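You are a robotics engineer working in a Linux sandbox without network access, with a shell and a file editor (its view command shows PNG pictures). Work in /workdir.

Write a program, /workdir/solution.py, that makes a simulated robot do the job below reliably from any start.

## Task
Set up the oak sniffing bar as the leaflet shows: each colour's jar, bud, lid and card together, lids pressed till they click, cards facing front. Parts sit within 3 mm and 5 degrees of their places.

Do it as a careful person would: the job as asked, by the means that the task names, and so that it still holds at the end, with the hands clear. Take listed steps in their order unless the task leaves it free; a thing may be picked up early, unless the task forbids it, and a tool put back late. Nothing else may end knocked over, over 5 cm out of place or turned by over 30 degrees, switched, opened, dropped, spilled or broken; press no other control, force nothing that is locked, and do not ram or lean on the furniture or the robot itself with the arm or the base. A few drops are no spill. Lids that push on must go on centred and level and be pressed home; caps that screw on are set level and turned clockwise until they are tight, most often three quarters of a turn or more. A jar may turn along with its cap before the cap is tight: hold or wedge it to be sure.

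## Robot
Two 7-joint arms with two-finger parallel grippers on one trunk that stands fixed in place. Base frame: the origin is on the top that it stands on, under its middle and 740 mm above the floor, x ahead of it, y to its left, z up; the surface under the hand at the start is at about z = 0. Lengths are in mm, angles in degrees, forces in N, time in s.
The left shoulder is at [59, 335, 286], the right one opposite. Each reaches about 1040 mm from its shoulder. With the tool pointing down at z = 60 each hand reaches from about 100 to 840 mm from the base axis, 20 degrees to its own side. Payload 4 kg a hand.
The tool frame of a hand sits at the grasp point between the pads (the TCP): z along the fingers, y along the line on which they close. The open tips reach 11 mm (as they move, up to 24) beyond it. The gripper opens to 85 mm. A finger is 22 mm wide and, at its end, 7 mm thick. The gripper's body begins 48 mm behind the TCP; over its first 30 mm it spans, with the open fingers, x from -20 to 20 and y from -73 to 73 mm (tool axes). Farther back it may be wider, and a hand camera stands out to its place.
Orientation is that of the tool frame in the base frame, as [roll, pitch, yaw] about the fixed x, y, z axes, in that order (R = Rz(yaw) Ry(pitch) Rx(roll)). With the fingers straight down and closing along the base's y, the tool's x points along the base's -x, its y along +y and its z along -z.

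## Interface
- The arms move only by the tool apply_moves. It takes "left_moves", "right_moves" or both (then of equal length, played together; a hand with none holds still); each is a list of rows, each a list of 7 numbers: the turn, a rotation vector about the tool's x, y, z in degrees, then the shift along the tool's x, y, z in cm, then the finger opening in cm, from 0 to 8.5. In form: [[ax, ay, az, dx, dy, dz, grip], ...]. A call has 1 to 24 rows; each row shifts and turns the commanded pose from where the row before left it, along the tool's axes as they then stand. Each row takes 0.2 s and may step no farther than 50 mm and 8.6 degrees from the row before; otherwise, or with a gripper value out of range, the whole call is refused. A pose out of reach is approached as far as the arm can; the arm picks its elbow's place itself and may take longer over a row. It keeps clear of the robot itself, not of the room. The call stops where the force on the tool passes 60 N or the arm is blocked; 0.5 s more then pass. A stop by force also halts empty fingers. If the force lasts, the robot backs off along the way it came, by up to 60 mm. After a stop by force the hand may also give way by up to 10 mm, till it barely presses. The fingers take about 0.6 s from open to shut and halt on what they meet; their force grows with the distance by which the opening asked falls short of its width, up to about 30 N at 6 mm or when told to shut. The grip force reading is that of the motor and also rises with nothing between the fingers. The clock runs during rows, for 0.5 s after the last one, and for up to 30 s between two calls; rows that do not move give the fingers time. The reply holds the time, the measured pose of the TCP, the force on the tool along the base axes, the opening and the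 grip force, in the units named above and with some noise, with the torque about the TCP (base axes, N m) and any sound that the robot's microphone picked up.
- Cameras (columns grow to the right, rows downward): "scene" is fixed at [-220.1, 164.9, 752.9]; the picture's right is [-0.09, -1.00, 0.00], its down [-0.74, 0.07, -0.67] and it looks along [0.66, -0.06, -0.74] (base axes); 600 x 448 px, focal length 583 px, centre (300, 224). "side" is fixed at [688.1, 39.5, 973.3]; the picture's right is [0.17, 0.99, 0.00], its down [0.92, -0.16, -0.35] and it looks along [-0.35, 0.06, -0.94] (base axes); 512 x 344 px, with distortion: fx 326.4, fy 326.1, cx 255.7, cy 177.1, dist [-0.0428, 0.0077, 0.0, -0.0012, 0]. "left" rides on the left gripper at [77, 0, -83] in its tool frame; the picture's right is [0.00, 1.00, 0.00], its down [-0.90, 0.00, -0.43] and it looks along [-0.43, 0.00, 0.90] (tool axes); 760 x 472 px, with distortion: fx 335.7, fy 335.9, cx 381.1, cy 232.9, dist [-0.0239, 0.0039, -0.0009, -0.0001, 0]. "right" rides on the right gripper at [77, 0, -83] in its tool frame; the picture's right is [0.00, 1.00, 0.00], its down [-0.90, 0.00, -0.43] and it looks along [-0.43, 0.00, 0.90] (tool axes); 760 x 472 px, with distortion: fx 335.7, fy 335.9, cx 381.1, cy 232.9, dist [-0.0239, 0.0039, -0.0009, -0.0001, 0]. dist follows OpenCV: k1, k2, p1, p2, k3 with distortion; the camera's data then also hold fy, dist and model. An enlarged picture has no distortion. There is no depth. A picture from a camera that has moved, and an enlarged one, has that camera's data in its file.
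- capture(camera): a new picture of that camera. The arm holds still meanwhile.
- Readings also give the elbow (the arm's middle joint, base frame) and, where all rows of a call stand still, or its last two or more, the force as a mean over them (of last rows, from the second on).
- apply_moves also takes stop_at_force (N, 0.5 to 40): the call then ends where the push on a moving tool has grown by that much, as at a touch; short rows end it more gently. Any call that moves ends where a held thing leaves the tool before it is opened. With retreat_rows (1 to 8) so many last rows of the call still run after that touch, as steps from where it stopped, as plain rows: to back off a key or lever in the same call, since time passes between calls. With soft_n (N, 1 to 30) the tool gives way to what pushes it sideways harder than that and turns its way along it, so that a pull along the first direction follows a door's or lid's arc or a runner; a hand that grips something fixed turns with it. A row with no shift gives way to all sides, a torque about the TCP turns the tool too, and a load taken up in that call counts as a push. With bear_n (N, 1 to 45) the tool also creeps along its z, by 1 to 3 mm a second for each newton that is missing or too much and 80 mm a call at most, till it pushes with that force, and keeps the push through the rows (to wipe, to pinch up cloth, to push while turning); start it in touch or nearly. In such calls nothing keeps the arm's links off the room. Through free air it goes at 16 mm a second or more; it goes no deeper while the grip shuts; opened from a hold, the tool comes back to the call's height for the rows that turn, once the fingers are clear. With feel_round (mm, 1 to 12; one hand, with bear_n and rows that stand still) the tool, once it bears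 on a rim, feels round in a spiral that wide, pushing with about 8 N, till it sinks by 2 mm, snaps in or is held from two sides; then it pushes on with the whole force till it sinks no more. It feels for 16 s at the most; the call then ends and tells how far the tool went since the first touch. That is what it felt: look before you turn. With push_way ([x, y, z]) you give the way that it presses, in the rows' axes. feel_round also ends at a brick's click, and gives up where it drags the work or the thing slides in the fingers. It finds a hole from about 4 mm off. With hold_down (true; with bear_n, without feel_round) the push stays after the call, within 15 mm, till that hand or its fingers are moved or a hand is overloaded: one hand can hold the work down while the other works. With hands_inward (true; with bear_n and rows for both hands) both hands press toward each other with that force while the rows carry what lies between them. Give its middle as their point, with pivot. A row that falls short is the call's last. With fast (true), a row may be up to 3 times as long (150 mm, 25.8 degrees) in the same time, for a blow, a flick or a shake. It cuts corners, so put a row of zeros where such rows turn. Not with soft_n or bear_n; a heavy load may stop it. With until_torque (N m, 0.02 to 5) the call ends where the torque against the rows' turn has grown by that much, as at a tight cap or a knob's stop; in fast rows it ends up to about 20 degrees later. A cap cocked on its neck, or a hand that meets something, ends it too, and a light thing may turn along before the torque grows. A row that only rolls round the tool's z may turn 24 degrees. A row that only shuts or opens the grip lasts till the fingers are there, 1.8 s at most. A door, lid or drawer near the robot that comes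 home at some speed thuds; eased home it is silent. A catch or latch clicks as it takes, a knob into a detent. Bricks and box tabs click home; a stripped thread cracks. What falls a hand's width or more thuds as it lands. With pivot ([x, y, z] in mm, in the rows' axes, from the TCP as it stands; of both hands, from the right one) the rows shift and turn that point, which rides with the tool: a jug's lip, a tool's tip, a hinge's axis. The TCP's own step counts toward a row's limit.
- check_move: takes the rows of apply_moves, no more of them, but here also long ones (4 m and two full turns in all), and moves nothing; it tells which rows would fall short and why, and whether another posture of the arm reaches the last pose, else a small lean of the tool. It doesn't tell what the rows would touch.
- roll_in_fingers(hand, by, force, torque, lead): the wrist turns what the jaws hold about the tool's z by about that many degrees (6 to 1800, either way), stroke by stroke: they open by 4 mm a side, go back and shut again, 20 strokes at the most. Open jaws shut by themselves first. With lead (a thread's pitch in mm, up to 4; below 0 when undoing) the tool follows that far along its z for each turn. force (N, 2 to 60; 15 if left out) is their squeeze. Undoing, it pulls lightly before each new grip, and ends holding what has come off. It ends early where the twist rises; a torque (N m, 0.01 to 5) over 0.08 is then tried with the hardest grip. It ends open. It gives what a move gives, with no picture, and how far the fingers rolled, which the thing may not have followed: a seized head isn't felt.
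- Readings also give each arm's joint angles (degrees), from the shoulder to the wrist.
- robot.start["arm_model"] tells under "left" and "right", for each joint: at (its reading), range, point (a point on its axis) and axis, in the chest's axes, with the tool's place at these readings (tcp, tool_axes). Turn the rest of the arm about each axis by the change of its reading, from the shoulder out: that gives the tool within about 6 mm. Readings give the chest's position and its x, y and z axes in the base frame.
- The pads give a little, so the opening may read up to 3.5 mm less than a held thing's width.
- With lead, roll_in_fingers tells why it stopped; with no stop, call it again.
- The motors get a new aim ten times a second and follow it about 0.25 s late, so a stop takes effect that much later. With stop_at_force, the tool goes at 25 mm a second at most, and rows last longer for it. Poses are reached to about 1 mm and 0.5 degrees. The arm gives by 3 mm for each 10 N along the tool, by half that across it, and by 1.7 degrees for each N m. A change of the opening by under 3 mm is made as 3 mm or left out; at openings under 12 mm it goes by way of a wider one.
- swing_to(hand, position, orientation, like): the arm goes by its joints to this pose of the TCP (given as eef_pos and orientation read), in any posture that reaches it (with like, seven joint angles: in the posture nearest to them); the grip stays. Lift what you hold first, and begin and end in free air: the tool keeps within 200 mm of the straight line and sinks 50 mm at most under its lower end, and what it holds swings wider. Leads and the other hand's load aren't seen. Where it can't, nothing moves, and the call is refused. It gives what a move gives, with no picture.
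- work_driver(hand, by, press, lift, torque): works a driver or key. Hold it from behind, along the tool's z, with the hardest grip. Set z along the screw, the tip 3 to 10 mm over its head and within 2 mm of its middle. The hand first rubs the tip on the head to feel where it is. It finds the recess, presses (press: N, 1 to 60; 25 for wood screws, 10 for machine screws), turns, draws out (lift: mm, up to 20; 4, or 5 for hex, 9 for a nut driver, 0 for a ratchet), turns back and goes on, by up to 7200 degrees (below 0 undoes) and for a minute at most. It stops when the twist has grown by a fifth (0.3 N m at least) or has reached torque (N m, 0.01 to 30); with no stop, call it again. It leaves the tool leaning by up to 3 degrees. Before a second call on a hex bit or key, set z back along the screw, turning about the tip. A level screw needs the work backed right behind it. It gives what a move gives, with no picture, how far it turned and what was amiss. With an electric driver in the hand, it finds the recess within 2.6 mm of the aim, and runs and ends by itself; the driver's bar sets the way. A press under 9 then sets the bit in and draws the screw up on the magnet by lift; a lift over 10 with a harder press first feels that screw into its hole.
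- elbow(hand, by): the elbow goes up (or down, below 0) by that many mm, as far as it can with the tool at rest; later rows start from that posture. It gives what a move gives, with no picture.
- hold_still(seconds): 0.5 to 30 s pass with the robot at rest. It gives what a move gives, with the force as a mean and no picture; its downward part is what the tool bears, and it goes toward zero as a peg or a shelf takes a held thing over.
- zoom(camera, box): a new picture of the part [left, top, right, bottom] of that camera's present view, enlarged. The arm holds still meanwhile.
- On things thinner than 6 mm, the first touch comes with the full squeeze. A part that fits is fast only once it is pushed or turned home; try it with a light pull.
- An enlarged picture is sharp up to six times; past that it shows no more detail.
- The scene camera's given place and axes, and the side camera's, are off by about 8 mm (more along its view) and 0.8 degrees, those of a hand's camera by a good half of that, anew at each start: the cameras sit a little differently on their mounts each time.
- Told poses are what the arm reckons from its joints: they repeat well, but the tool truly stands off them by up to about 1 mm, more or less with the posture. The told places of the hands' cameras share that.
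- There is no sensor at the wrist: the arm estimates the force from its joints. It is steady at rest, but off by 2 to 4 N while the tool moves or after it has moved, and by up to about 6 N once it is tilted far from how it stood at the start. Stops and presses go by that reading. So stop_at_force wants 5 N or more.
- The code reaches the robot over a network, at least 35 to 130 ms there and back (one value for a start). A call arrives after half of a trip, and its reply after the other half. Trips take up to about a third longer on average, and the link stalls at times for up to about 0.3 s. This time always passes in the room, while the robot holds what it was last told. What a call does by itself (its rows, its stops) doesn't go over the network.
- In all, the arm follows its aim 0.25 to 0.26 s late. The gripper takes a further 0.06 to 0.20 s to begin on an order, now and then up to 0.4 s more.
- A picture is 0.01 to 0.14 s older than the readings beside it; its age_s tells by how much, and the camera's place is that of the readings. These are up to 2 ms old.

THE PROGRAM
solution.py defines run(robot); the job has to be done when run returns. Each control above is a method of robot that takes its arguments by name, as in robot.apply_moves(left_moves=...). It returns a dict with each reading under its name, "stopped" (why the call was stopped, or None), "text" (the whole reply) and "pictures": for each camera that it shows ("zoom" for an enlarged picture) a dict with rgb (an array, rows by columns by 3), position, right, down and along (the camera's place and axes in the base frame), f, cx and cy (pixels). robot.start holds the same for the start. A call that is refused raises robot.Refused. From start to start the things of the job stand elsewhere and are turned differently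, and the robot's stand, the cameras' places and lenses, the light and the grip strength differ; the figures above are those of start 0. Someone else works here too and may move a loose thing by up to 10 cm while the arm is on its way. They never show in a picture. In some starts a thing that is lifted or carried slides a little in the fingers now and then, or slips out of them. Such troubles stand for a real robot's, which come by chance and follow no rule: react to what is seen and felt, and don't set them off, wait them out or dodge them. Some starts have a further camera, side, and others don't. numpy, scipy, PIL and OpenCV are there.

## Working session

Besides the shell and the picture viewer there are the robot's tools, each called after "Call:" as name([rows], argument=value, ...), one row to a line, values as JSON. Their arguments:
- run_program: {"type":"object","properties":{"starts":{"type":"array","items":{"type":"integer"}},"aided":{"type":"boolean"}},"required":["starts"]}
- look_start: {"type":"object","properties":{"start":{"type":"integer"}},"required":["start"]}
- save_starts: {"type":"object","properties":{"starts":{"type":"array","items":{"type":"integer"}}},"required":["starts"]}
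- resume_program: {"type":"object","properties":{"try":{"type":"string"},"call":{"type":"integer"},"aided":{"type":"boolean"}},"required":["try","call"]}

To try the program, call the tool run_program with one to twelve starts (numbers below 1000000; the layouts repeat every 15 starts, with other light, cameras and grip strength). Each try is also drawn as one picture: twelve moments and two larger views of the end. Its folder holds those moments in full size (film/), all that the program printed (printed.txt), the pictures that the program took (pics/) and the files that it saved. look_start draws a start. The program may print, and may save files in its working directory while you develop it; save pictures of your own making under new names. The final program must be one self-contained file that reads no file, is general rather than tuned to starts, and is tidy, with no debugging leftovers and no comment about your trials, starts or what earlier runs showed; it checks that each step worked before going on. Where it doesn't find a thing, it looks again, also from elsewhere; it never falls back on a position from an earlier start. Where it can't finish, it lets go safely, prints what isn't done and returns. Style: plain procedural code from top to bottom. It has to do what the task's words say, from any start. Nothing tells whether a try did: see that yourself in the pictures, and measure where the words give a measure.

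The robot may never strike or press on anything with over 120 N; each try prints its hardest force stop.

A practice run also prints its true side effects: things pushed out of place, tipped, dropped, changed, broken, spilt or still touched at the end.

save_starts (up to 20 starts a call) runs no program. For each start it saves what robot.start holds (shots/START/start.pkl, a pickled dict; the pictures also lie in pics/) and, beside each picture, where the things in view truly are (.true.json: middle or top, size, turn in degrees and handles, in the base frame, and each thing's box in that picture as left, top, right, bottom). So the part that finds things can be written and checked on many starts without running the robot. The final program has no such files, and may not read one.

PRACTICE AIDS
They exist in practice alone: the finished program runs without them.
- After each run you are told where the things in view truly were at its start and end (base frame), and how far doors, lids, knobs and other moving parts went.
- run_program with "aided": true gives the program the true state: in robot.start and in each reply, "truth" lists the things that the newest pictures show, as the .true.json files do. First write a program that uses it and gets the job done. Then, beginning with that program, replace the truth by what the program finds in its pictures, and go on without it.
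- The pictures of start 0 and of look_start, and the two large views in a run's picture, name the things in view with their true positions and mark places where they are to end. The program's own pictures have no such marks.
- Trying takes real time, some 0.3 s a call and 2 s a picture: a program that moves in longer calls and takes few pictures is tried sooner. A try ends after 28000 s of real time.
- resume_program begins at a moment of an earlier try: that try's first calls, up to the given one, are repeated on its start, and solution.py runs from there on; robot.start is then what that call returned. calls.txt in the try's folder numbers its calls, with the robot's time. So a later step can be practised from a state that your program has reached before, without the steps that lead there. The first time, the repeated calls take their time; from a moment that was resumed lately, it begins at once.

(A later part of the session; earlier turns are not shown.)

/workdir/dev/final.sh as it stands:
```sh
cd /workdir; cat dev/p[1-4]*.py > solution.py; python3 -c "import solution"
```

Call:
run_program(starts=[78,73,100,103,105,85,110,125], aided=true)

```text
start 78: the program ran to its end; ended at 1090 s after 727 calls; force stops 0; side effects: none; picture: runs/111_start78/film.png
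truly, at the start (base frame, mm): oak jar bar middle [302.0, -53.0, 14.0], turned -64.0 degrees; green sniffing jar middle [-6.0, 116.0, 26.0], turned -29.0 degrees; green bud middle [336.0, -415.0, 14.0], turned 14.0 degrees; green name card middle [528.0, -175.0, 63.0], turned -9.0 degrees; orange sniffing jar middle [136.0, 130.0, 26.0], turned -39.0 degrees; orange bud middle [297.0, -327.0, 14.0], turned 28.0 degrees; orange name card middle [534.0, -138.0, 63.0], turned -9.0 degrees; purple sniffing jar middle [93.0, -53.0, 26.0], turned -45.0 degrees; purple bud middle [316.0, -371.0, 14.0], turned 42.0 degrees; purple name card middle [522.0, -213.0, 63.0], turned -9.0 degrees; green lens lid middle [297.0, 169.0, 8.0], turned -51.0 degrees; orange lens lid middle [53.0, 188.0, 8.0], turned -53.0 degrees; purple lens lid middle [150.0, 260.0, 8.0], turned -56.0 degrees; leaflet middle [509.0, 195.0, 133.0], turned -49.0 degrees; card holder middle [528.0, -177.0, 13.0], turned -9.0 degrees; sample tray middle [316.0, -371.0, 4.0], turned -66.0 degrees
truly, at the end (base frame, mm): oak jar bar middle [302.0, -53.0, 14.0], turned -64.0 degrees; green sniffing jar middle [252.0, 30.0, 41.0], turned -94.0 degrees; green bud middle [251.0, 30.0, 45.0], turned -63.0 degrees; green name card middle [298.0, 52.0, 73.0], turned -63.0 degrees; orange sniffing jar middle [295.0, -56.0, 41.0], turned 153.0 degrees; orange bud middle [296.0, -57.0, 45.0], turned -63.0 degrees; orange name card middle [341.0, -34.0, 73.0], turned -64.0 degrees; purple sniffing jar middle [337.0, -143.0, 41.0], turned 25.0 degrees; purple bud middle [338.0, -144.0, 45.0], turned -64.0 degrees; purple name card middle [384.0, -120.0, 73.0], turned -64.0 degrees; green lens lid middle [252.0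, 30.0, 69.0], turned 171.0 degrees; orange lens lid middle [295.0, -56.0, 69.0], turned -87.0 degrees; purple lens lid middle [337.0, -143.0, 69.0], turned -120.0 degrees
Trouble with the green bud: it slips out of the fingers
   at 201
C 354 g  [5.7 y-10 L27|4.3 y-14 t60] [6.4 y1 L26|5.3 y-4 t60] [5.2 y-4 L81|6.7 y-3] [5.2 y-4 L78|6.7 y-3] [0.4 y1 L80|1.9 y1] 
C 408 o  [5.1 y48 L34|5.9 y46 t60] [6.6 y22 L36|6.8 y17 t60] [8.1 y1 L32|8.2 y-4 t60] [2.2 y-1 L84|2.2 y-2] [2.2 y0 L83|2.2 y-2] [1.6 y-3 L83|2.3 y-2] [0.3 y0 L82|1.5 y1] 
C 477 p  [0.9 y0 L76|1.6 y0] 
Trouble with the purple lid: the fingers met something
   at 561
  unwind 562 look_down right
Trouble with the purple lid: the fingers met something
   at 577
  unwind 580 look_down right
g3 o3 p2 g3 o2 
727 1089.7

start 73: the program ran to its end; ended at 1105 s after 771 calls; force stops 0; side effects: none; picture: runs/111_start73/film.png
truly, at the start (base frame, mm): oak jar bar middle [296.0, -48.0, 14.0], turned -46.0 degrees; green sniffing jar middle [-10.0, 119.0, 26.0], turned -48.0 degrees; green bud middle [370.0, -366.0, 14.0], turned 49.0 degrees; green name card middle [643.0, -150.0, 63.0], turned -77.0 degrees; orange sniffing jar middle [154.0, 133.0, 26.0], turned -36.0 degrees; orange bud middle [288.0, -317.0, 14.0], turned 63.0 degrees; orange name card middle [680.0, -141.0, 63.0], turned -77.0 degrees; purple sniffing jar middle [120.0, -36.0, 26.0], turned -35.0 degrees; purple bud middle [329.0, -341.0, 14.0], turned 77.0 degrees; purple name card middle [606.0, -158.0, 63.0], turned -77.0 degrees; green lens lid middle [261.0, 213.0, 8.0], turned -49.0 degrees; orange lens lid middle [73.0, 225.0, 8.0], turned -50.0 degrees; purple lens lid middle [173.0, 267.0, 8.0],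 turned -31.0 degrees; leaflet middle [462.0, 225.0, 133.0], turned -47.0 degrees; sample tray middle [329.0, -341.0, 4.0], turned -31.0 degrees; card holder middle [642.0, -150.0, 13.0], turned -77.0 degrees
truly, at the end (base frame, mm): oak jar bar middle [296.0, -48.0, 14.0], turned -46.0 degrees; green sniffing jar middle [224.0, 17.0, 41.0], turned -34.0 degrees; green bud middle [223.0, 17.0, 45.0], turned -46.0 degrees; green name card middle [261.0, 52.0, 73.0], turned -46.0 degrees; orange sniffing jar middle [290.0, -54.0, 41.0], turned -52.0 degrees; orange bud middle [289.0, -55.0, 45.0], turned -45.0 degrees; orange name card middle [327.0, -18.0, 73.0], turned -46.0 degrees; purple sniffing jar middle [357.0, -123.0, 41.0], turned 113.0 degrees; purple bud middle [356.0, -123.0, 45.0], turned -46.0 degrees; purple name card middle [393.0, -87.0, 73.0], turned -46.0 degrees; green lens lid middle [224.0, 17.0, 69.0], turned 130.0 degrees; orange lens lid middle [290.0, -54.0, 69.0], turned 143.0 degrees; purple lens lid middle [357.0, -123.0, 69.0], turned -152.0 degrees
Trouble with the green bud: it slips out of the fingers
   at 184
C 320 g  [4.7 y-1 L66|4.7 y-1] [1.7 y-1 L68|0.7 y0] [1.5 y0 L67|0.7 y0] [1.5 y1 L69|1.6 y0] 
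C 360 o  [3.5 y-70 L34|3.8 y-73 t60] [6.0 y-39 L29|5.9 y-44 t60] [6.9 y-8 L32|6.6 y-15 t60] [6.6 y-1 L30|6.6 y-7 t60] [5.3 y175 L79|4.9 y-4] [5.3 y176 L79|4.9 y-4] [2.2 y149 L82|1.5 y-33] [0.4 y119 L89|0.5 y-63] [0.9 y89 L88|0.5 y87] [4.2 y50 L82|3.8 y52] [0.6 y22 L76|0.5 y23] [1.5 y0 L72|1.9 y1] 
C 493 p  [0.9 y-2 L63|1.1 y-1] [1.5 y1 L61|2.0 y1] [1.3 y-1 L62|2.0 y0] 
gg4 o3 pppp3 g4 o3 
771 1104.6

start 100: the program ran to its end; ended at 917 s after 631 calls; force stops 0; side effects: none; picture: runs/111_start100/film.png
truly, at the start (base frame, mm): oak jar bar middle [359.0, -45.0, 14.0], turned -31.0 degrees; green sniffing jar middle [-19.0, 131.0, 26.0], turned -64.0 degrees; green bud middle [320.0, -353.0, 14.0], turned 28.0 degrees; green name card middle [573.0, -264.0, 63.0], turned -50.0 degrees; orange sniffing jar middle [157.0, 79.0, 26.0], turned -41.0 degrees; orange bud middle [260.0, -278.0, 14.0], turned 42.0 degrees; orange name card middle [602.0, -239.0, 63.0], turned -50.0 degrees; purple sniffing jar middle [121.0, -120.0, 26.0], turned -25.0 degrees; purple bud middle [290.0, -316.0, 14.0], turned 56.0 degrees; purple name card middle [544.0, -288.0, 63.0], turned -50.0 degrees; green lens lid middle [225.0, 128.0, 8.0], turned -56.0 degrees; orange lens lid middle [69.0, 187.0, 8.0], turned -73.0 degrees; purple lens lid middle [311.0, 246.0, 8.0], turned -66.0 degrees; leaflet middle [555.0, 82.0, 133.0], turned -45.0 degrees; card holder middle [572.0, -264.0, 13.0], turned -50.0 degrees; sample tray middle [290.0, -316.0, 4.0], turned -52.0 degrees
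truly, at the end (base frame, mm): oak jar bar middle [359.0, -45.0, 14.0], turned -31.0 degrees; green sniffing jar middle [273.0, -4.0, 41.0], turned -137.0 degrees; green bud middle [273.0, -2.0, 45.0], turned -31.0 degrees; green name card middle [299.0, 41.0, 73.0], turned -30.0 degrees; orange sniffing jar middle [355.0, -52.0, 41.0], turned -64.0 degrees; orange bud middle [355.0, -51.0, 45.0], turned -32.0 degrees; orange name card middle [382.0, -8.0, 73.0], turned -31.0 degrees; purple sniffing jar middle [439.0, -101.0, 41.0], turned -22.0 degrees; purple bud middle [439.0, -101.0, 45.0], turned -31.0 degrees; purple name card middle [464.0, -57.0, 73.0], turned -31.0 degrees; green lens lid middle [273.0, -4.0, 69.0], turned 97.0 degrees; orange lens lid middle [355.0, -52.0, 69.0], turned 31.0 degrees; purple lens lid middle [439.0, -101.0, 69.0], turned -81.0 degrees
  MOVED 116 orange sniffing jar by 84 z26 t0
Trouble with the orange bud: it slips out of the fingers
   at 258
C 363 g  [2.8 y1 L79|3.6 y0] [1.1 y0 L78|0.6 y-1] 
C 379 o  [2.1 y-6 L82|2.1 y-7] [1.2 y-1 L80|1.2 y-2] 
C 394 p  [2.4 y1 L81|2.1 y0] [0.7 y0 L78|0.7 y0] 
g3 ooo3 p4 g3 o3 
631 917.3

start 103: the program ran to its end; ended at 939 s after 671 calls; force stops 0; side effects: none; picture: runs/111_start103/film.png
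truly, at the start (base frame, mm): oak jar bar middle [296.0, -48.0, 14.0], turned -46.0 degrees; green sniffing jar middle [-10.0, 119.0, 26.0], turned -48.0 degrees; green bud middle [370.0, -366.0, 14.0], turned 49.0 degrees; green name card middle [643.0, -150.0, 63.0], turned -77.0 degrees; orange sniffing jar middle [154.0, 133.0, 26.0], turned -36.0 degrees; orange bud middle [288.0, -317.0, 14.0], turned 63.0 degrees; orange name card middle [680.0, -141.0, 63.0], turned -77.0 degrees; purple sniffing jar middle [120.0, -36.0, 26.0], turned -35.0 degrees; purple bud middle [329.0, -341.0, 14.0], turned 77.0 degrees; purple name card middle [606.0, -158.0, 63.0], turned -77.0 degrees; green lens lid middle [261.0, 213.0, 8.0], turned -49.0 degrees; orange lens lid middle [73.0, 225.0, 8.0], turned -50.0 degrees; purple lens lid middle [173.0, 267.0, 8.0], turned -31.0 degrees; leaflet middle [462.0, 225.0, 133.0], turned -47.0 degrees; sample tray middle [329.0, -341.0, 4.0], turned -31.0 degrees; card holder middle [642.0, -150.0, 13.0], turned -77.0 degrees
truly, at the end (base frame, mm): oak jar bar middle [296.0, -48.0, 14.0], turned -46.0 degrees; green sniffing jar middle [224.0, 16.0, 41.0], turned 26.0 degrees; green bud middle [224.0, 17.0, 45.0], turned -45.0 degrees; green name card middle [261.0, 51.0, 73.0], turned -46.0 degrees; orange sniffing jar middle [290.0, -52.0, 41.0], turned 159.0 degrees; orange bud middle [291.0, -53.0, 45.0], turned -45.0 degrees; orange name card middle [327.0, -18.0, 73.0], turned -46.0 degrees; purple sniffing jar middle [355.0, -123.0, 41.0], turned -64.0 degrees; purple bud middle [355.0, -123.0, 45.0], turned -47.0 degrees; purple name card middle [393.0, -87.0, 73.0], turned -47.0 degrees; green lens lid middle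 [224.0, 16.0, 69.0], turned -95.0 degrees; orange lens lid middle [290.0, -52.0, 69.0], turned 54.0 degrees; purple lens lid middle [355.0, -123.0, 69.0], turned -74.0 degrees
Trouble with the green bud: it slips out of the fingers
   at 182
C 310 g  [2.7 y1 L79|1.6 y0] [1.9 y0 L80|1.6 y-1] [0.8 y-2 L79|0.7 y-1] [2.1 y0 L78|1.6 y0] [1.2 y1 L79|1.6 y1] 
C 365 o  [2.8 y27 L82|2.3 y27] [0.6 y0 L78|0.5 y1] 
C 382 p  [7.8 y9 L28|6.9 y0 t60] [6.0 y-1 L29|5.5 y-5 t60] [4.6 y-2 L69|5.5 y-3] [4.6 y-2 L70|5.5 y-3] [0.4 y0 L68|1.0 y-1] 
gg2 o2 p2 g2 o2 
671 939.2

start 105: the program ran to its end; ended at 1089 s after 815 calls; force stops 0; side effects: none; picture: runs/111_start105/film.png
truly, at the start (base frame, mm): oak jar bar middle [427.0, 78.0, 14.0], turned -153.0 degrees; green sniffing jar middle [426.0, 439.0, 26.0], turned -171.0 degrees; green bud middle [125.0, 28.0, 14.0], turned -36.0 degrees; green name card middle [247.0, -126.0, 63.0], turned -124.0 degrees; orange sniffing jar middle [540.0, 270.0, 26.0], turned -126.0 degrees; orange bud middle [167.0, 114.0, 14.0], turned -22.0 degrees; orange name card middle [279.0, -147.0, 63.0], turned -124.0 degrees; purple sniffing jar middle [398.0, 336.0, 26.0], turned -161.0 degrees; purple bud middle [146.0, 71.0, 14.0], turned -8.0 degrees; purple name card middle [216.0, -105.0, 63.0], turned -124.0 degrees; green lens lid middle [660.0, 173.0, 8.0], turned -133.0 degrees; orange lens lid middle [514.0, 365.0, 8.0], turned -129.0 degrees; purple lens lid middle [743.0, 212.0, 8.0], turned -165.0 degrees; leaflet middle [572.0, -139.0, 133.0], turned -139.0 degrees; card holder middle [246.0, -125.0, 13.0], turned -124.0 degrees; sample tray middle [146.0, 71.0, 4.0], turned -116.0 degrees
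truly, at the end (base frame, mm): oak jar bar middle [427.0, 78.0, 14.0], turned -153.0 degrees; green sniffing jar middle [510.0, 128.0, 41.0], turned 150.0 degrees; green bud middle [510.0, 129.0, 45.0], turned -151.0 degrees; green name card middle [532.0, 82.0, 73.0], turned -153.0 degrees; orange sniffing jar middle [424.0, 84.0, 41.0], turned -144.0 degrees; orange bud middle [424.0, 86.0, 45.0], turned -151.0 degrees; orange name card middle [447.0, 38.0, 73.0], turned -153.0 degrees; purple sniffing jar middle [338.0, 41.0, 41.0], turned 30.0 degrees; purple bud middle [338.0, 42.0, 45.0], turned -153.0 degrees; purple name card middle [361.0, -4.0, 73.0], turned -154.0 degrees; green lens lid middle [510.0, 128.0, 69.0], turned -151.0 degrees; orange lens lid middle [424.0, 84.0, 69.0], turned 167.0 degrees; purple lens lid middle [338.0, 41.0, 69.0], turned 146.0 degrees
  !! stopped 95 stopped in row 2 (left hand): the held thing left the tool; the comman
Trouble with the green jar: the hand lost its load or was stopped on its way up
   at 95
  MOVED 100 green sniffing jar by 1 z26 t0
  MOVED 112 green sniffing jar by 82 z26 t0
  unwind 222 carry left
Trouble with the green bud: it slips out of the fingers
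   at 282
  MOVED 288 green bud by 4 z14 t0
bud p 2,10,0 y-2 t60 a20.8 f0.7 p0 f0.9 f0.8 NOT SEEN
Trouble with the purple bud: it is not seen in its jar
   at 411
C 420 g  [8.6 y39 L72|8.5 y35] [2.7 y6 L70|2.6 y5] [1.2 y-2 L70|0.3 y-1] [2.8 y-1 L68|1.9 y1] [1.3 y1 L68|1.3 y2] 
C 473 o  [6.7 y-12 L71|6.0 y-8] [1.8 y3 L73|0.9 y4] [1.6 y0 L73|1.4 y1] [2.2 y0 L73|2.3 y1] [1.5 y1 L76|1.6 y2] 
C 521 p  [10.2 y12 L28|10.1 y-2 t60] [7.3 y1 L27|6.9 y-9 t60] [2.3 y-5 L69|2.3 y-5] [2.7 y-5 L69|2.3 y-5] [1.1 y0 L69|0.5 y0] 
g2 o4 pppp2 g2 o4 
815 1088.6

start 85: the program ran to its end; ended at 990 s after 730 calls; force stops 0; side effects: none; picture: runs/111_start85/film.png
truly, at the start (base frame, mm): oak jar bar middle [359.0, -45.0, 14.0], turned -31.0 degrees; green sniffing jar middle [-19.0, 131.0, 26.0], turned -64.0 degrees; green bud middle [320.0, -353.0, 14.0], turned 28.0 degrees; green name card middle [573.0, -264.0, 63.0], turned -50.0 degrees; orange sniffing jar middle [157.0, 79.0, 26.0], turned -41.0 degrees; orange bud middle [260.0, -278.0, 14.0], turned 42.0 degrees; orange name card middle [602.0, -239.0, 63.0], turned -50.0 degrees; purple sniffing jar middle [121.0, -120.0, 26.0], turned -25.0 degrees; purple bud middle [290.0, -316.0, 14.0], turned 56.0 degrees; purple name card middle [544.0, -288.0, 63.0], turned -50.0 degrees; green lens lid middle [225.0, 128.0, 8.0], turned -56.0 degrees; orange lens lid middle [69.0, 187.0, 8.0], turned -73.0 degrees; purple lens lid middle [311.0, 246.0, 8.0], turned -66.0 degrees; leaflet middle [555.0, 82.0, 133.0], turned -45.0 degrees; card holder middle [572.0, -264.0, 13.0], turned -50.0 degrees; sample tray middle [290.0, -316.0, 4.0], turned -52.0 degrees
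truly, at the end (base frame, mm): oak jar bar middle [359.0, -45.0, 14.0], turned -31.0 degrees; green sniffing jar middle [272.0, -2.0, 41.0], turned -107.0 degrees; green bud middle [272.0, -3.0, 45.0], turned -31.0 degrees; green name card middle [299.0, 41.0, 73.0], turned -31.0 degrees; orange sniffing jar middle [355.0, -53.0, 41.0], turned -161.0 degrees; orange bud middle [355.0, -53.0, 45.0], turned -29.0 degrees; orange name card middle [381.0, -8.0, 73.0], turned -31.0 degrees; purple sniffing jar middle [439.0, -101.0, 41.0], turned -43.0 degrees; purple bud middle [439.0, -101.0, 45.0], turned -30.0 degrees; purple name card middle [464.0, -57.0, 73.0], turned -31.0 degrees; green lens lid middle [272.0, -2.0, 69.0], turned -72.0 degrees; orange lens lid middle [355.0, -53.0, 69.0], turned 166.0 degrees; purple lens lid middle [439.0, -101.0, 69.0], turned -97.0 degrees
Trouble with the green bud: it slips out of the fingers
   at 192
C 315 g  [6.8 y-41 L32|6.2 y-42 t120] [7.8 y-17 L34|8.4 y-16 t120] [7.9 y-2 L34|8.0 y1 t120] [3.0 y6 L43|2.8 y1 t60] [7.2 y-3 L31|8.0 y-5 t60] [4.5 y-2 L77|3.4 y-4] [4.5 y-2 L75|3.4 y-4] [0.4 y-2 L79|1.7 y-2] [1.3 y-1 L78|2.7 y0] 
C 409 o  [6.3 y-12 L79|6.8 y-10] [0.7 y1 L82|1.1 y2] 
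C 425 p  [4.4 y34 L35|5.3 y33 t60] [7.8 y0 L34|7.9 y4 t60] [2.8 y2 L75|2.9 y3] [2.8 y2 L76|2.9 y3] [0.9 y1 L76|1.1 y1] 
gg4 oo3 ppp3 g4 o3 
730 989.6

start 110: the program ran to its end; ended at 1137 s after 768 calls; force stops 0; side effects: none; picture: runs/111_start110/film.png
truly, at the start (base frame, mm): oak jar bar middle [322.0, -47.0, 14.0], turned -56.0 degrees; green sniffing jar middle [20.0, 129.0, 26.0], turned -65.0 degrees; green bud middle [326.0, -326.0, 14.0], turned 74.0 degrees; green name card middle [527.0, -223.0, 63.0], turned -58.0 degrees; orange sniffing jar middle [172.0, 96.0, 26.0], turned -53.0 degrees; orange bud middle [231.0, -316.0, 14.0], turned 88.0 degrees; orange name card middle [560.0, -203.0, 63.0], turned -58.0 degrees; purple sniffing jar middle [72.0, -127.0, 26.0], turned -48.0 degrees; purple bud middle [279.0, -321.0, 14.0], turned 102.0 degrees; purple name card middle [495.0, -244.0, 63.0], turned -58.0 degrees; green lens lid middle [258.0, 179.0, 8.0], turned -44.0 degrees; orange lens lid middle [86.0, 202.0, 8.0], turned -66.0 degrees; purple lens lid middle [178.0, 244.0, 8.0], turned -28.0 degrees; leaflet middle [606.0, 100.0, 133.0], turned -47.0 degrees; sample tray middle [279.0, -321.0, 4.0], turned -6.0 degrees; card holder middle [526.0, -224.0, 13.0], turned -58.0 degrees
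truly, at the end (base frame, mm): oak jar bar middle [322.0, -47.0, 14.0], turned -56.0 degrees; green sniffing jar middle [262.0, 27.0, 41.0], turned -75.0 degrees; green name card middle [303.0, 57.0, 73.0], turned -56.0 degrees; orange sniffing jar middle [316.0, -51.0, 41.0], turned -108.0 degrees; orange bud middle [315.0, -53.0, 45.0], turned -56.0 degrees; orange name card middle [357.0, -22.0, 73.0], turned -56.0 degrees; purple sniffing jar middle [370.0, -130.0, 41.0], turned -45.0 degrees; purple bud middle [371.0, -130.0, 45.0], turned -57.0 degrees; purple name card middle [412.0, -102.0, 73.0], turned -56.0 degrees; green lens lid middle [262.0, 27.0, 69.0], turned -40.0 degrees; orange lens lid middle [316.0, -51.0, 69.0], turned -91.0 degrees; purple lens lid middle [370.0, -130.0, 69.0], turned -48.0 degrees
Trouble with the purple jar: it has slipped out of the fingers
   at 137
Trouble with the orange bud: it slips out of the fingers
   at 260
C 346 g  [3.4 y2 L86|4.1 y0] [2.1 y0 L86|1.7 y-1] [1.2 y0 L85|1.2 y-1] 
C 381 o  [1.2 y1 L86|2.0 y0] 
C 385 p  [1.5 y1 L89|1.1 y1] [0.7 y0 L85|1.4 y-1] 
Trouble with the purple lid: the grip missed
   at 478
  MOVED 483 purple lens lid by 71 z8 t0
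  !! stopped 556 stopped in row 3 (right hand): the held thing left the tool; the comma
Trouble with the orange card: the hand lost its load or was stopped on its way up
   at 556
Trouble with the orange card: the fingers met something
   at 612
g3 o2 p2 g2 o2 
768 1136.8

start 125: the program ran to its end; ended at 797 s after 569 calls; force stops 0; side effects: none; picture: runs/111_start125/film.png
truly, at the start (base frame, mm): oak jar bar middle [322.0, -47.0, 14.0], turned -56.0 degrees; green sniffing jar middle [20.0, 129.0, 26.0], turned -65.0 degrees; green bud middle [326.0, -326.0, 14.0], turned 74.0 degrees; green name card middle [527.0, -223.0, 63.0], turned -58.0 degrees; orange sniffing jar middle [172.0, 96.0, 26.0], turned -53.0 degrees; orange bud middle [231.0, -316.0, 14.0], turned 88.0 degrees; orange name card middle [560.0, -203.0, 63.0], turned -58.0 degrees; purple sniffing jar middle [72.0, -127.0, 26.0], turned -48.0 degrees; purple bud middle [279.0, -321.0, 14.0], turned 102.0 degrees; purple name card middle [495.0, -244.0, 63.0], turned -58.0 degrees; green lens lid middle [258.0, 179.0, 8.0], turned -44.0 degrees; orange lens lid middle [86.0, 202.0, 8.0], turned -66.0 degrees; purple lens lid middle [178.0, 244.0, 8.0], turned -28.0 degrees; leaflet middle [606.0, 100.0, 133.0], turned -47.0 degrees; sample tray middle [279.0, -321.0, 4.0], turned -6.0 degrees; card holder middle [526.0, -224.0, 13.0], turned -58.0 degrees
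truly, at the end (base frame, mm): oak jar bar middle [322.0, -47.0, 14.0], turned -56.0 degrees; green sniffing jar middle [261.0, 27.0, 41.0], turned -150.0 degrees; green bud middle [261.0, 28.0, 45.0], turned -57.0 degrees; green name card middle [303.0, 57.0, 73.0], turned -56.0 degrees; orange sniffing jar middle [315.0, -52.0, 41.0], turned -49.0 degrees; orange bud middle [315.0, -50.0, 45.0], turned -58.0 degrees; orange name card middle [358.0, -23.0, 73.0], turned -56.0 degrees; purple sniffing jar middle [370.0, -131.0, 41.0], turned -120.0 degrees; purple bud middle [371.0, -129.0, 45.0], turned -56.0 degrees; purple name card middle [412.0, -102.0, 73.0], turned -56.0 degrees; green lens lid middle [261.0, 27.0, 69.0], turned -70.0 degrees; orange lens lid middle [315.0, -52.0, 69.0], turned -121.0 degrees; purple lens lid middle [370.0, -131.0, 69.0], turned -68.0 degrees
C 300 g  [2.5 y2 L70|2.5 y1] [1.2 y0 L69|0.7 y-1] 
C 316 o  [3.2 y1 L72|2.6 y0] [0.9 y1 L73|1.5 y-2] 
C 332 p  [4.2 y0 L65|2.9 y0] [2.4 y0 L65|2.1 y0] [1.3 y0 L64|1.4 y0] 
g3 o2 p3 g3 o2 
569 797.2
```

View /workdir/runs/111_start110/film.png

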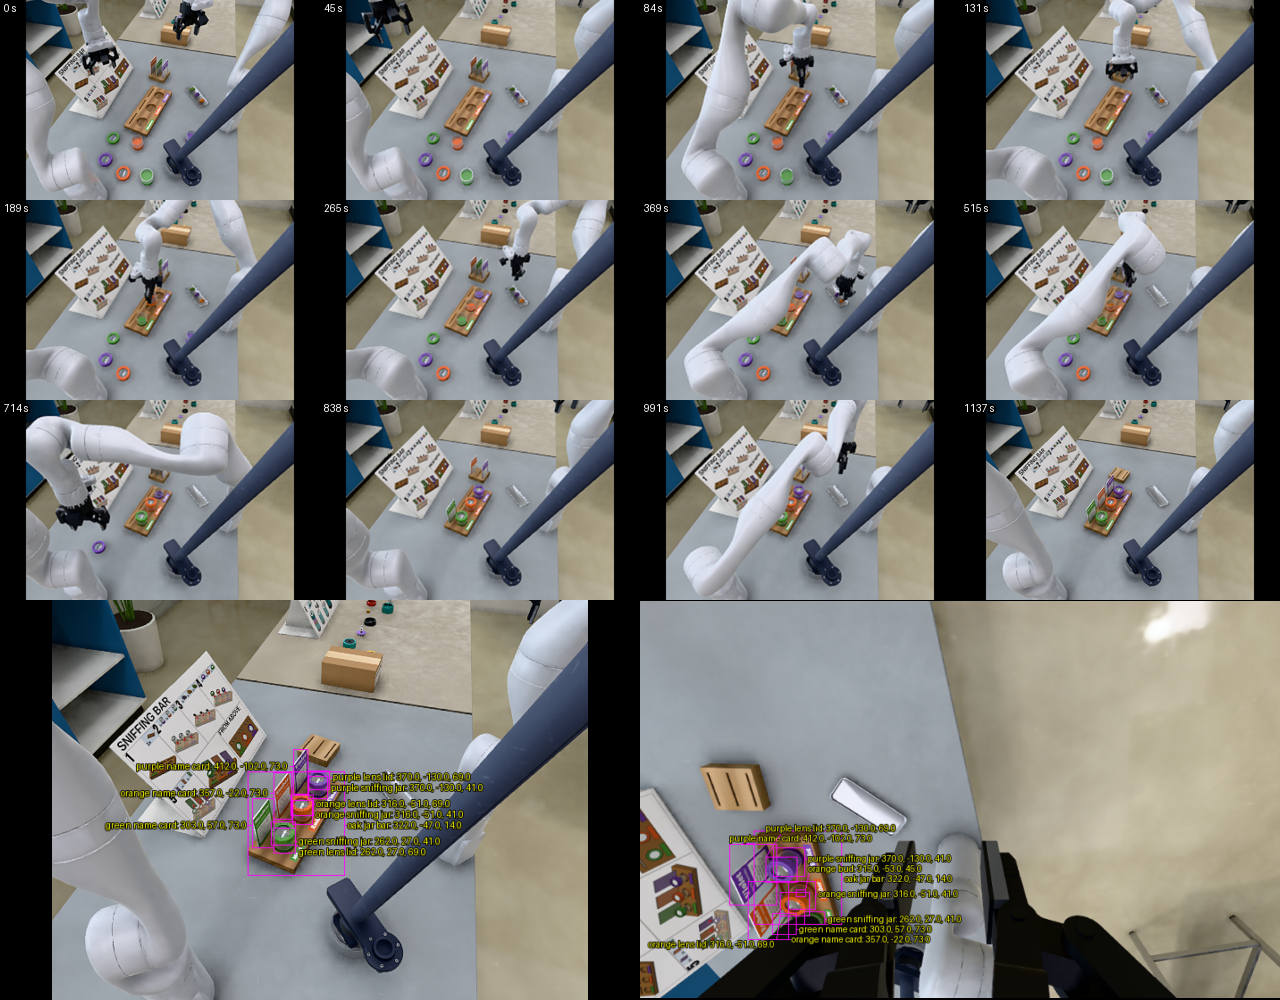

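```bash
cd /workdir; sed -n 550,582p runs/111_start78/trace.txt | cut -c1-210; cat dev/judge.py; grep -h grip runs/111_*/said.txt | awk '{print $3,$4,$5,$6}' | paste -sd'|'
```

```text
550 approach<reach_for<fetch<fetch r [296.1 -56.7 149.8 -63.4   0.   -0.2] gap 38.1/0.0 ask 72.0 F[-1.5, -1.7, -0.6] q[0, 54, -88, 114, 57, 75, 8]   right hand would fall short: row 9 (row 9: the arm would meet
551 approach<reach_for<fetch<fetch r [296.1 -56.7 149.8 -63.4   0.   -0.2] gap 38.1/0.0 ask 72.0 F[-1.5, -1.7, -0.6] q[0, 54, -88, 114, 57, 75, 8]   right hand would fall short: row 9 (row 9: the arm would meet
552 approach<reach_for<fetch<fetch r [296.1 -56.7 149.8 -63.4   0.   -0.2] gap 38.1/0.0 ask 72.0 F[-1.5, -1.7, -0.6] q[0, 54, -88, 114, 57, 75, 8]   every row is in reach
553 follow<approach<reach_for<fetch r [151.6 260.7 113.5  15.2   9.7  -0. ] gap 72.2/0.1 ask 72.0 F[-0.2, -3.0, 0.8] q[52, 76, -86, 59, 66, 92, 83]   
554 look<reach_for<fetch<fetch r [151.6 260.7 113.5  15.2   9.7  -0. ] gap 72.2/0.1 ask 72.0 F[-0.2, -3.0, 0.8] q[52, 76, -86, 59, 66, 92, 83]   
555 shift<settle<reach_for<fetch r [152.7 260.5  53.   15.2   9.7  -0. ] gap 72.2/0.2 ask 72.0 F[-1.1, -0.8, 2.0] q[51, 80, -83, 62, 69, 87, 82]   
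556 shift<settle<reach_for<fetch r [153.8 261.6  53.3  14.6  10.4  -0.2] gap 72.2/0.1 ask 72.0 F[-1.3, -2.1, 1.3] q[51, 81, -83, 61, 69, 87, 82]   
557 shift<settle<reach_for<fetch r [153.4 260.2  52.5  15.2  10.1   0.2] gap 72.2/0.1 ask 72.0 F[1.2, 1.2, 0.9] q[50, 81, -83, 62, 69, 87, 82]   
558 shift<settle<reach_for<fetch r [153.7 261.2  52.8  15.2  10.1   0.2] gap 72.2/0.2 ask 72.0 F[-0.9, 0.8, 1.4] q[51, 81, -83, 62, 69, 87, 82]   
559 look<reach_for<fetch<fetch r [153.7 261.2  52.8  15.2  10.1   0.2] gap 72.2/0.2 ask 72.0 F[-0.9, 0.8, 1.4] q[51, 81, -83, 62, 69, 87, 82]   
560 shift<settle<reach_for<fetch r [153.2 260.5  52.3  14.6   9.6  -0.1] gap 72.2/0.0 ask 72.0 F[-1.0, -0.4, 1.2] q[51, 80, -83, 62, 69, 87, 81]   
561 shift<lower<lower<fetch r [153.1 260.6  52.4  14.6   9.7  -0.1] gap 72.2/0.1 ask 72.0 F[-1.1, -0.5, 1.4] q[51, 80, -83, 62, 69, 87, 81]   
562 shift<lift<free_hand<free_hand r [152.8 261.1 113.   14.6   9.6  -0. ] gap 72.2/0.0 ask 72.0 F[-0.4, -0.4, -1.1] q[51, 76, -85, 59, 66, 92, 82]   
563 shift<lift<unwind<unwind r [152.9 262.3 218.3  14.6   9.7  -0.1] gap 85.1/0.1 ask 85.0 F[-1.3, -0.1, -1.6] q[55, 68, -89, 49, 63, 102, 86]   
564 unwind<approach<look_down<find_again r [ 400.2 -330.1  430.1  180.     0.    -0. ] gap 85.1/0.1 ask 85.0 F[0.5, 0.6, -0.2] q[-6, 4, -6, 79, 0, 96, 0]   
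565 approach<look_down<find_again<set_up r [ 400.2 -330.1  430.1  180.     0.    -0. ] gap 85.1/0.1 ask 85.0 F[0.5, 0.6, -0.2] q[-6, 4, -6, 79, 0, 96, 0]   every row is in reach
566 follow<approach<look_down<find_again r [ 153.   260.5  259.8 -179.9   -0.1    0.1] gap 85.1/0.0 ask 85.0 F[-1.5, -1.3, 0.8] q[69, 45, -28, 51, 19, 87, -91]   
567 look<look_down<find_again<set_up r [ 153.   260.5  259.8 -179.9   -0.1    0.1] gap 85.1/0.0 ask 85.0 F[-1.5, -1.3, 0.8] q[69, 45, -28, 51, 19, 87, -91]   
568 approach<look_down<find_again<set_up r [ 153.   260.5  259.8 -179.9   -0.1    0.1] gap 85.1/0.0 ask 85.0 F[-1.5, -1.3, 0.8] q[69, 45, -28, 51, 19, 87, -91]   every row is in reach
569 follow<approach<look_down<find_again r [ 338.  -143.5  149.5  150.    -0.1   -0.3] gap 85.1/0.1 ask 85.0 F[0.9, 1.8, 2.2] q[15, 18, -21, 120, 9, 43, -73]   
570 look<look_down<find_again<set_up r [ 338.  -143.5  149.5  150.    -0.1   -0.3] gap 85.1/0.1 ask 85.0 F[0.9, 1.8, 2.2] q[15, 18, -21, 120, 9, 43, -73]   
571 approach<reach_for<fetch<fetch r [ 338.  -143.5  149.5  150.    -0.1   -0.3] gap 85.1/0.1 ask 72.0 F[0.9, 1.8, 2.2] q[15, 18, -21, 120, 9, 43, -73]   every row is in reach
572 follow<approach<reach_for<fetch r [151.8 257.6 112.9 -90.    9.8  -0.1] gap 72.2/0.0 ask 72.0 F[-1.5, -0.3, 1.1] q[56, 51, -46, 80, 42, 54, -20]   
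573 look<reach_for<fetch<fetch r [151.8 257.6 112.9 -90.    9.8  -0.1] gap 72.2/0.0 ask 72.0 F[-1.5, -0.3, 1.1] q[56, 51, -46, 80, 42, 54, -20]   
574 shift<settle<reach_for<fetch r [150.  256.5  53.  -90.    9.8  -0.1] gap 72.2/0.0 ask 72.0 F[-1.5, 0.0, 1.9] q[57, 55, -42, 84, 46, 47, -23]   
575 shift<settle<reach_for<fetch r [150.3 257.5  53.  -90.   10.3   0. ] gap 72.2/0.0 ask 72.0 F[-2.1, -0.8, 2.7] q[57, 55, -42, 84, 46, 46, -24]   
576 look<reach_for<fetch<fetch r [150.3 257.5  53.  -90.   10.3   0. ] gap 72.2/0.0 ask 72.0 F[-2.1, -0.8, 2.7] q[57, 55, -42, 84, 46, 46, -24]   
577 shift<lower<lower<fetch r [150.2 257.2  50.7 -90.   10.3   0. ] gap 72.2/0.0 ask 72.0 F[-1.1, -1.2, 0.2] q[57, 55, -41, 84, 46, 46, -24]   
578 shift<lift<free_hand<free_hand r [150.2 257.5 111.1 -90.   10.3   0. ] gap 72.2/0.1 ask 72.0 F[-1.2, -1.3, -1.9] q[56, 51, -46, 81, 43, 53, -21]   
579 approach<look_down<find_again<set_up r [150.2 257.5 111.1 -90.   10.3   0. ] gap 72.2/0.1 ask 85.0 F[-1.2, -1.3, -1.9] q[56, 51, -46, 81, 43, 53, -21]   right hand would fall short: row 1, 2, 3, 4, 5, 6, 7,
580 approach<look_down<find_again<set_up r [150.2 257.5 111.1 -90.   10.3   0. ] gap 72.2/0.1 ask 85.0 F[-1.2, -1.3, -1.9] q[56, 51, -46, 81, 43, 53, -21]   right hand would fall short: row 1, 2, 3, 4, 5, 6, 7,
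581 shift<lift<unwind<unwind r [149.8 257.4 113.3 -90.   10.3   0. ] gap 85.1/0.0 ask 85.0 F[-2.2, 0.1, -2.2] q[56, 51, -46, 81, 42, 54, -21]   
582 unwind<approach<look_down<find_again r [ 400.3 -331.   430.4 -179.9   -0.1   -0. ] gap 85.1/0.1 ask 85.0 F[-1.1, -0.5, -1.5] q[-5, 4, -5, 79, 0, 96, 0]   
import sys,numpy as np
# line: start bar(x y yaw) then per colour: jar(x y) bud(x y yaw) card(x y yaw); lids share the jar's x, y
for line in open(sys.argv[1]):
    v=list(map(float,line.split())); s=int(v[0]); bx,by,a=v[1:4]; c,n=np.cos(np.radians(a)),np.sin(np.radians(a)); out=[]; worst=[0,0]
    for i in range(3):
        w=v[4+8*i:12+8*i]; t=''
        for k,x,y,yaw,y0 in(('j',w[0],w[1],a,-8),('b',*w[2:5],-8),('c',*w[5:8],42)):
            dx,dy=c*(x-bx)+n*(y-by)-(i-1)*96,-n*(x-bx)+c*(y-by)-y0; d=np.hypot(dx,dy); r=(yaw-a+90)%180-90 if k=='b' else (yaw-a+180)%360-180
            worst=[max(worst[0],d),max(worst[1],abs(r))]; t+=' %s%.1f'%(k,d)+('/%d'%r if k!='j' else '')+('!' if d>2.6 or abs(r)>4 else '')
        out.append(t)
    print(s,'|'.join(out),' worst %.1f mm %d deg'%tuple(worst))
a11.4 f1.4 p0 f1.2|a11.4 f1.2 p-10 f0.1|a20.8 f1.8 p0 f2.2|a20.8 f1.1 p0 f0.6|a11.8 f0.5 p0 f0.0|a20.8 f0.7 p0 f1.2|a20.8 f1.9 p-9 f2.0|a20.8 f0.8 p0 f0.7|a10.1 f0.5 p-9 f0.1|a20.8 f0.6 p-9 f0.5|a20.8 f0.7 p-9 f1.2|a20.8 f0.7 p0 f0.9|a11.1 f1.4 p0 f1.2|a11.5 f0.5 p0 f0.1|a20.8 f0.8 p0 f1.5|a20.8 f1.1 p0 f1.1|a11.9 f1.4 p0 f1.3|a11.8 f1.7 p0 f1.9|a11.5 f2.1 p0 f2.0|a10.9 f1.1 p0 f0.1|a20.8 f1.1 p0 f1.5|a20.8 f1.5 p-10 f1.8|a20.8 f0.8 p0 f1.1|a11.2 f0.5 p0 f0.1|a20.8 f1.0 p0 f1.4|a20.8 f1.6 p-9 f0.9|a20.8 f0.5 p0 f0.5|a11.0 f0.4 p0 f0.2|a20.8 f1.7 p0 f1.3|a20.8 f1.6 p-9 f1.6|a20.8 f1.2 p-9 f1.2
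```

```bash
cd /workdir; mkdir -p dev/old10; cp dev/p[1-4]*.py dev/old10/; sh dev/final.sh; awk 'length>120' solution.py | wc -l; python3 -m pyflakes solution.py 2>&1 | head; grep -n "open(\|truth\|pickle" solution.py; wc -l solution.py
```

```text
0
python3.13: No module named pyflakes
1456 solution.py
```

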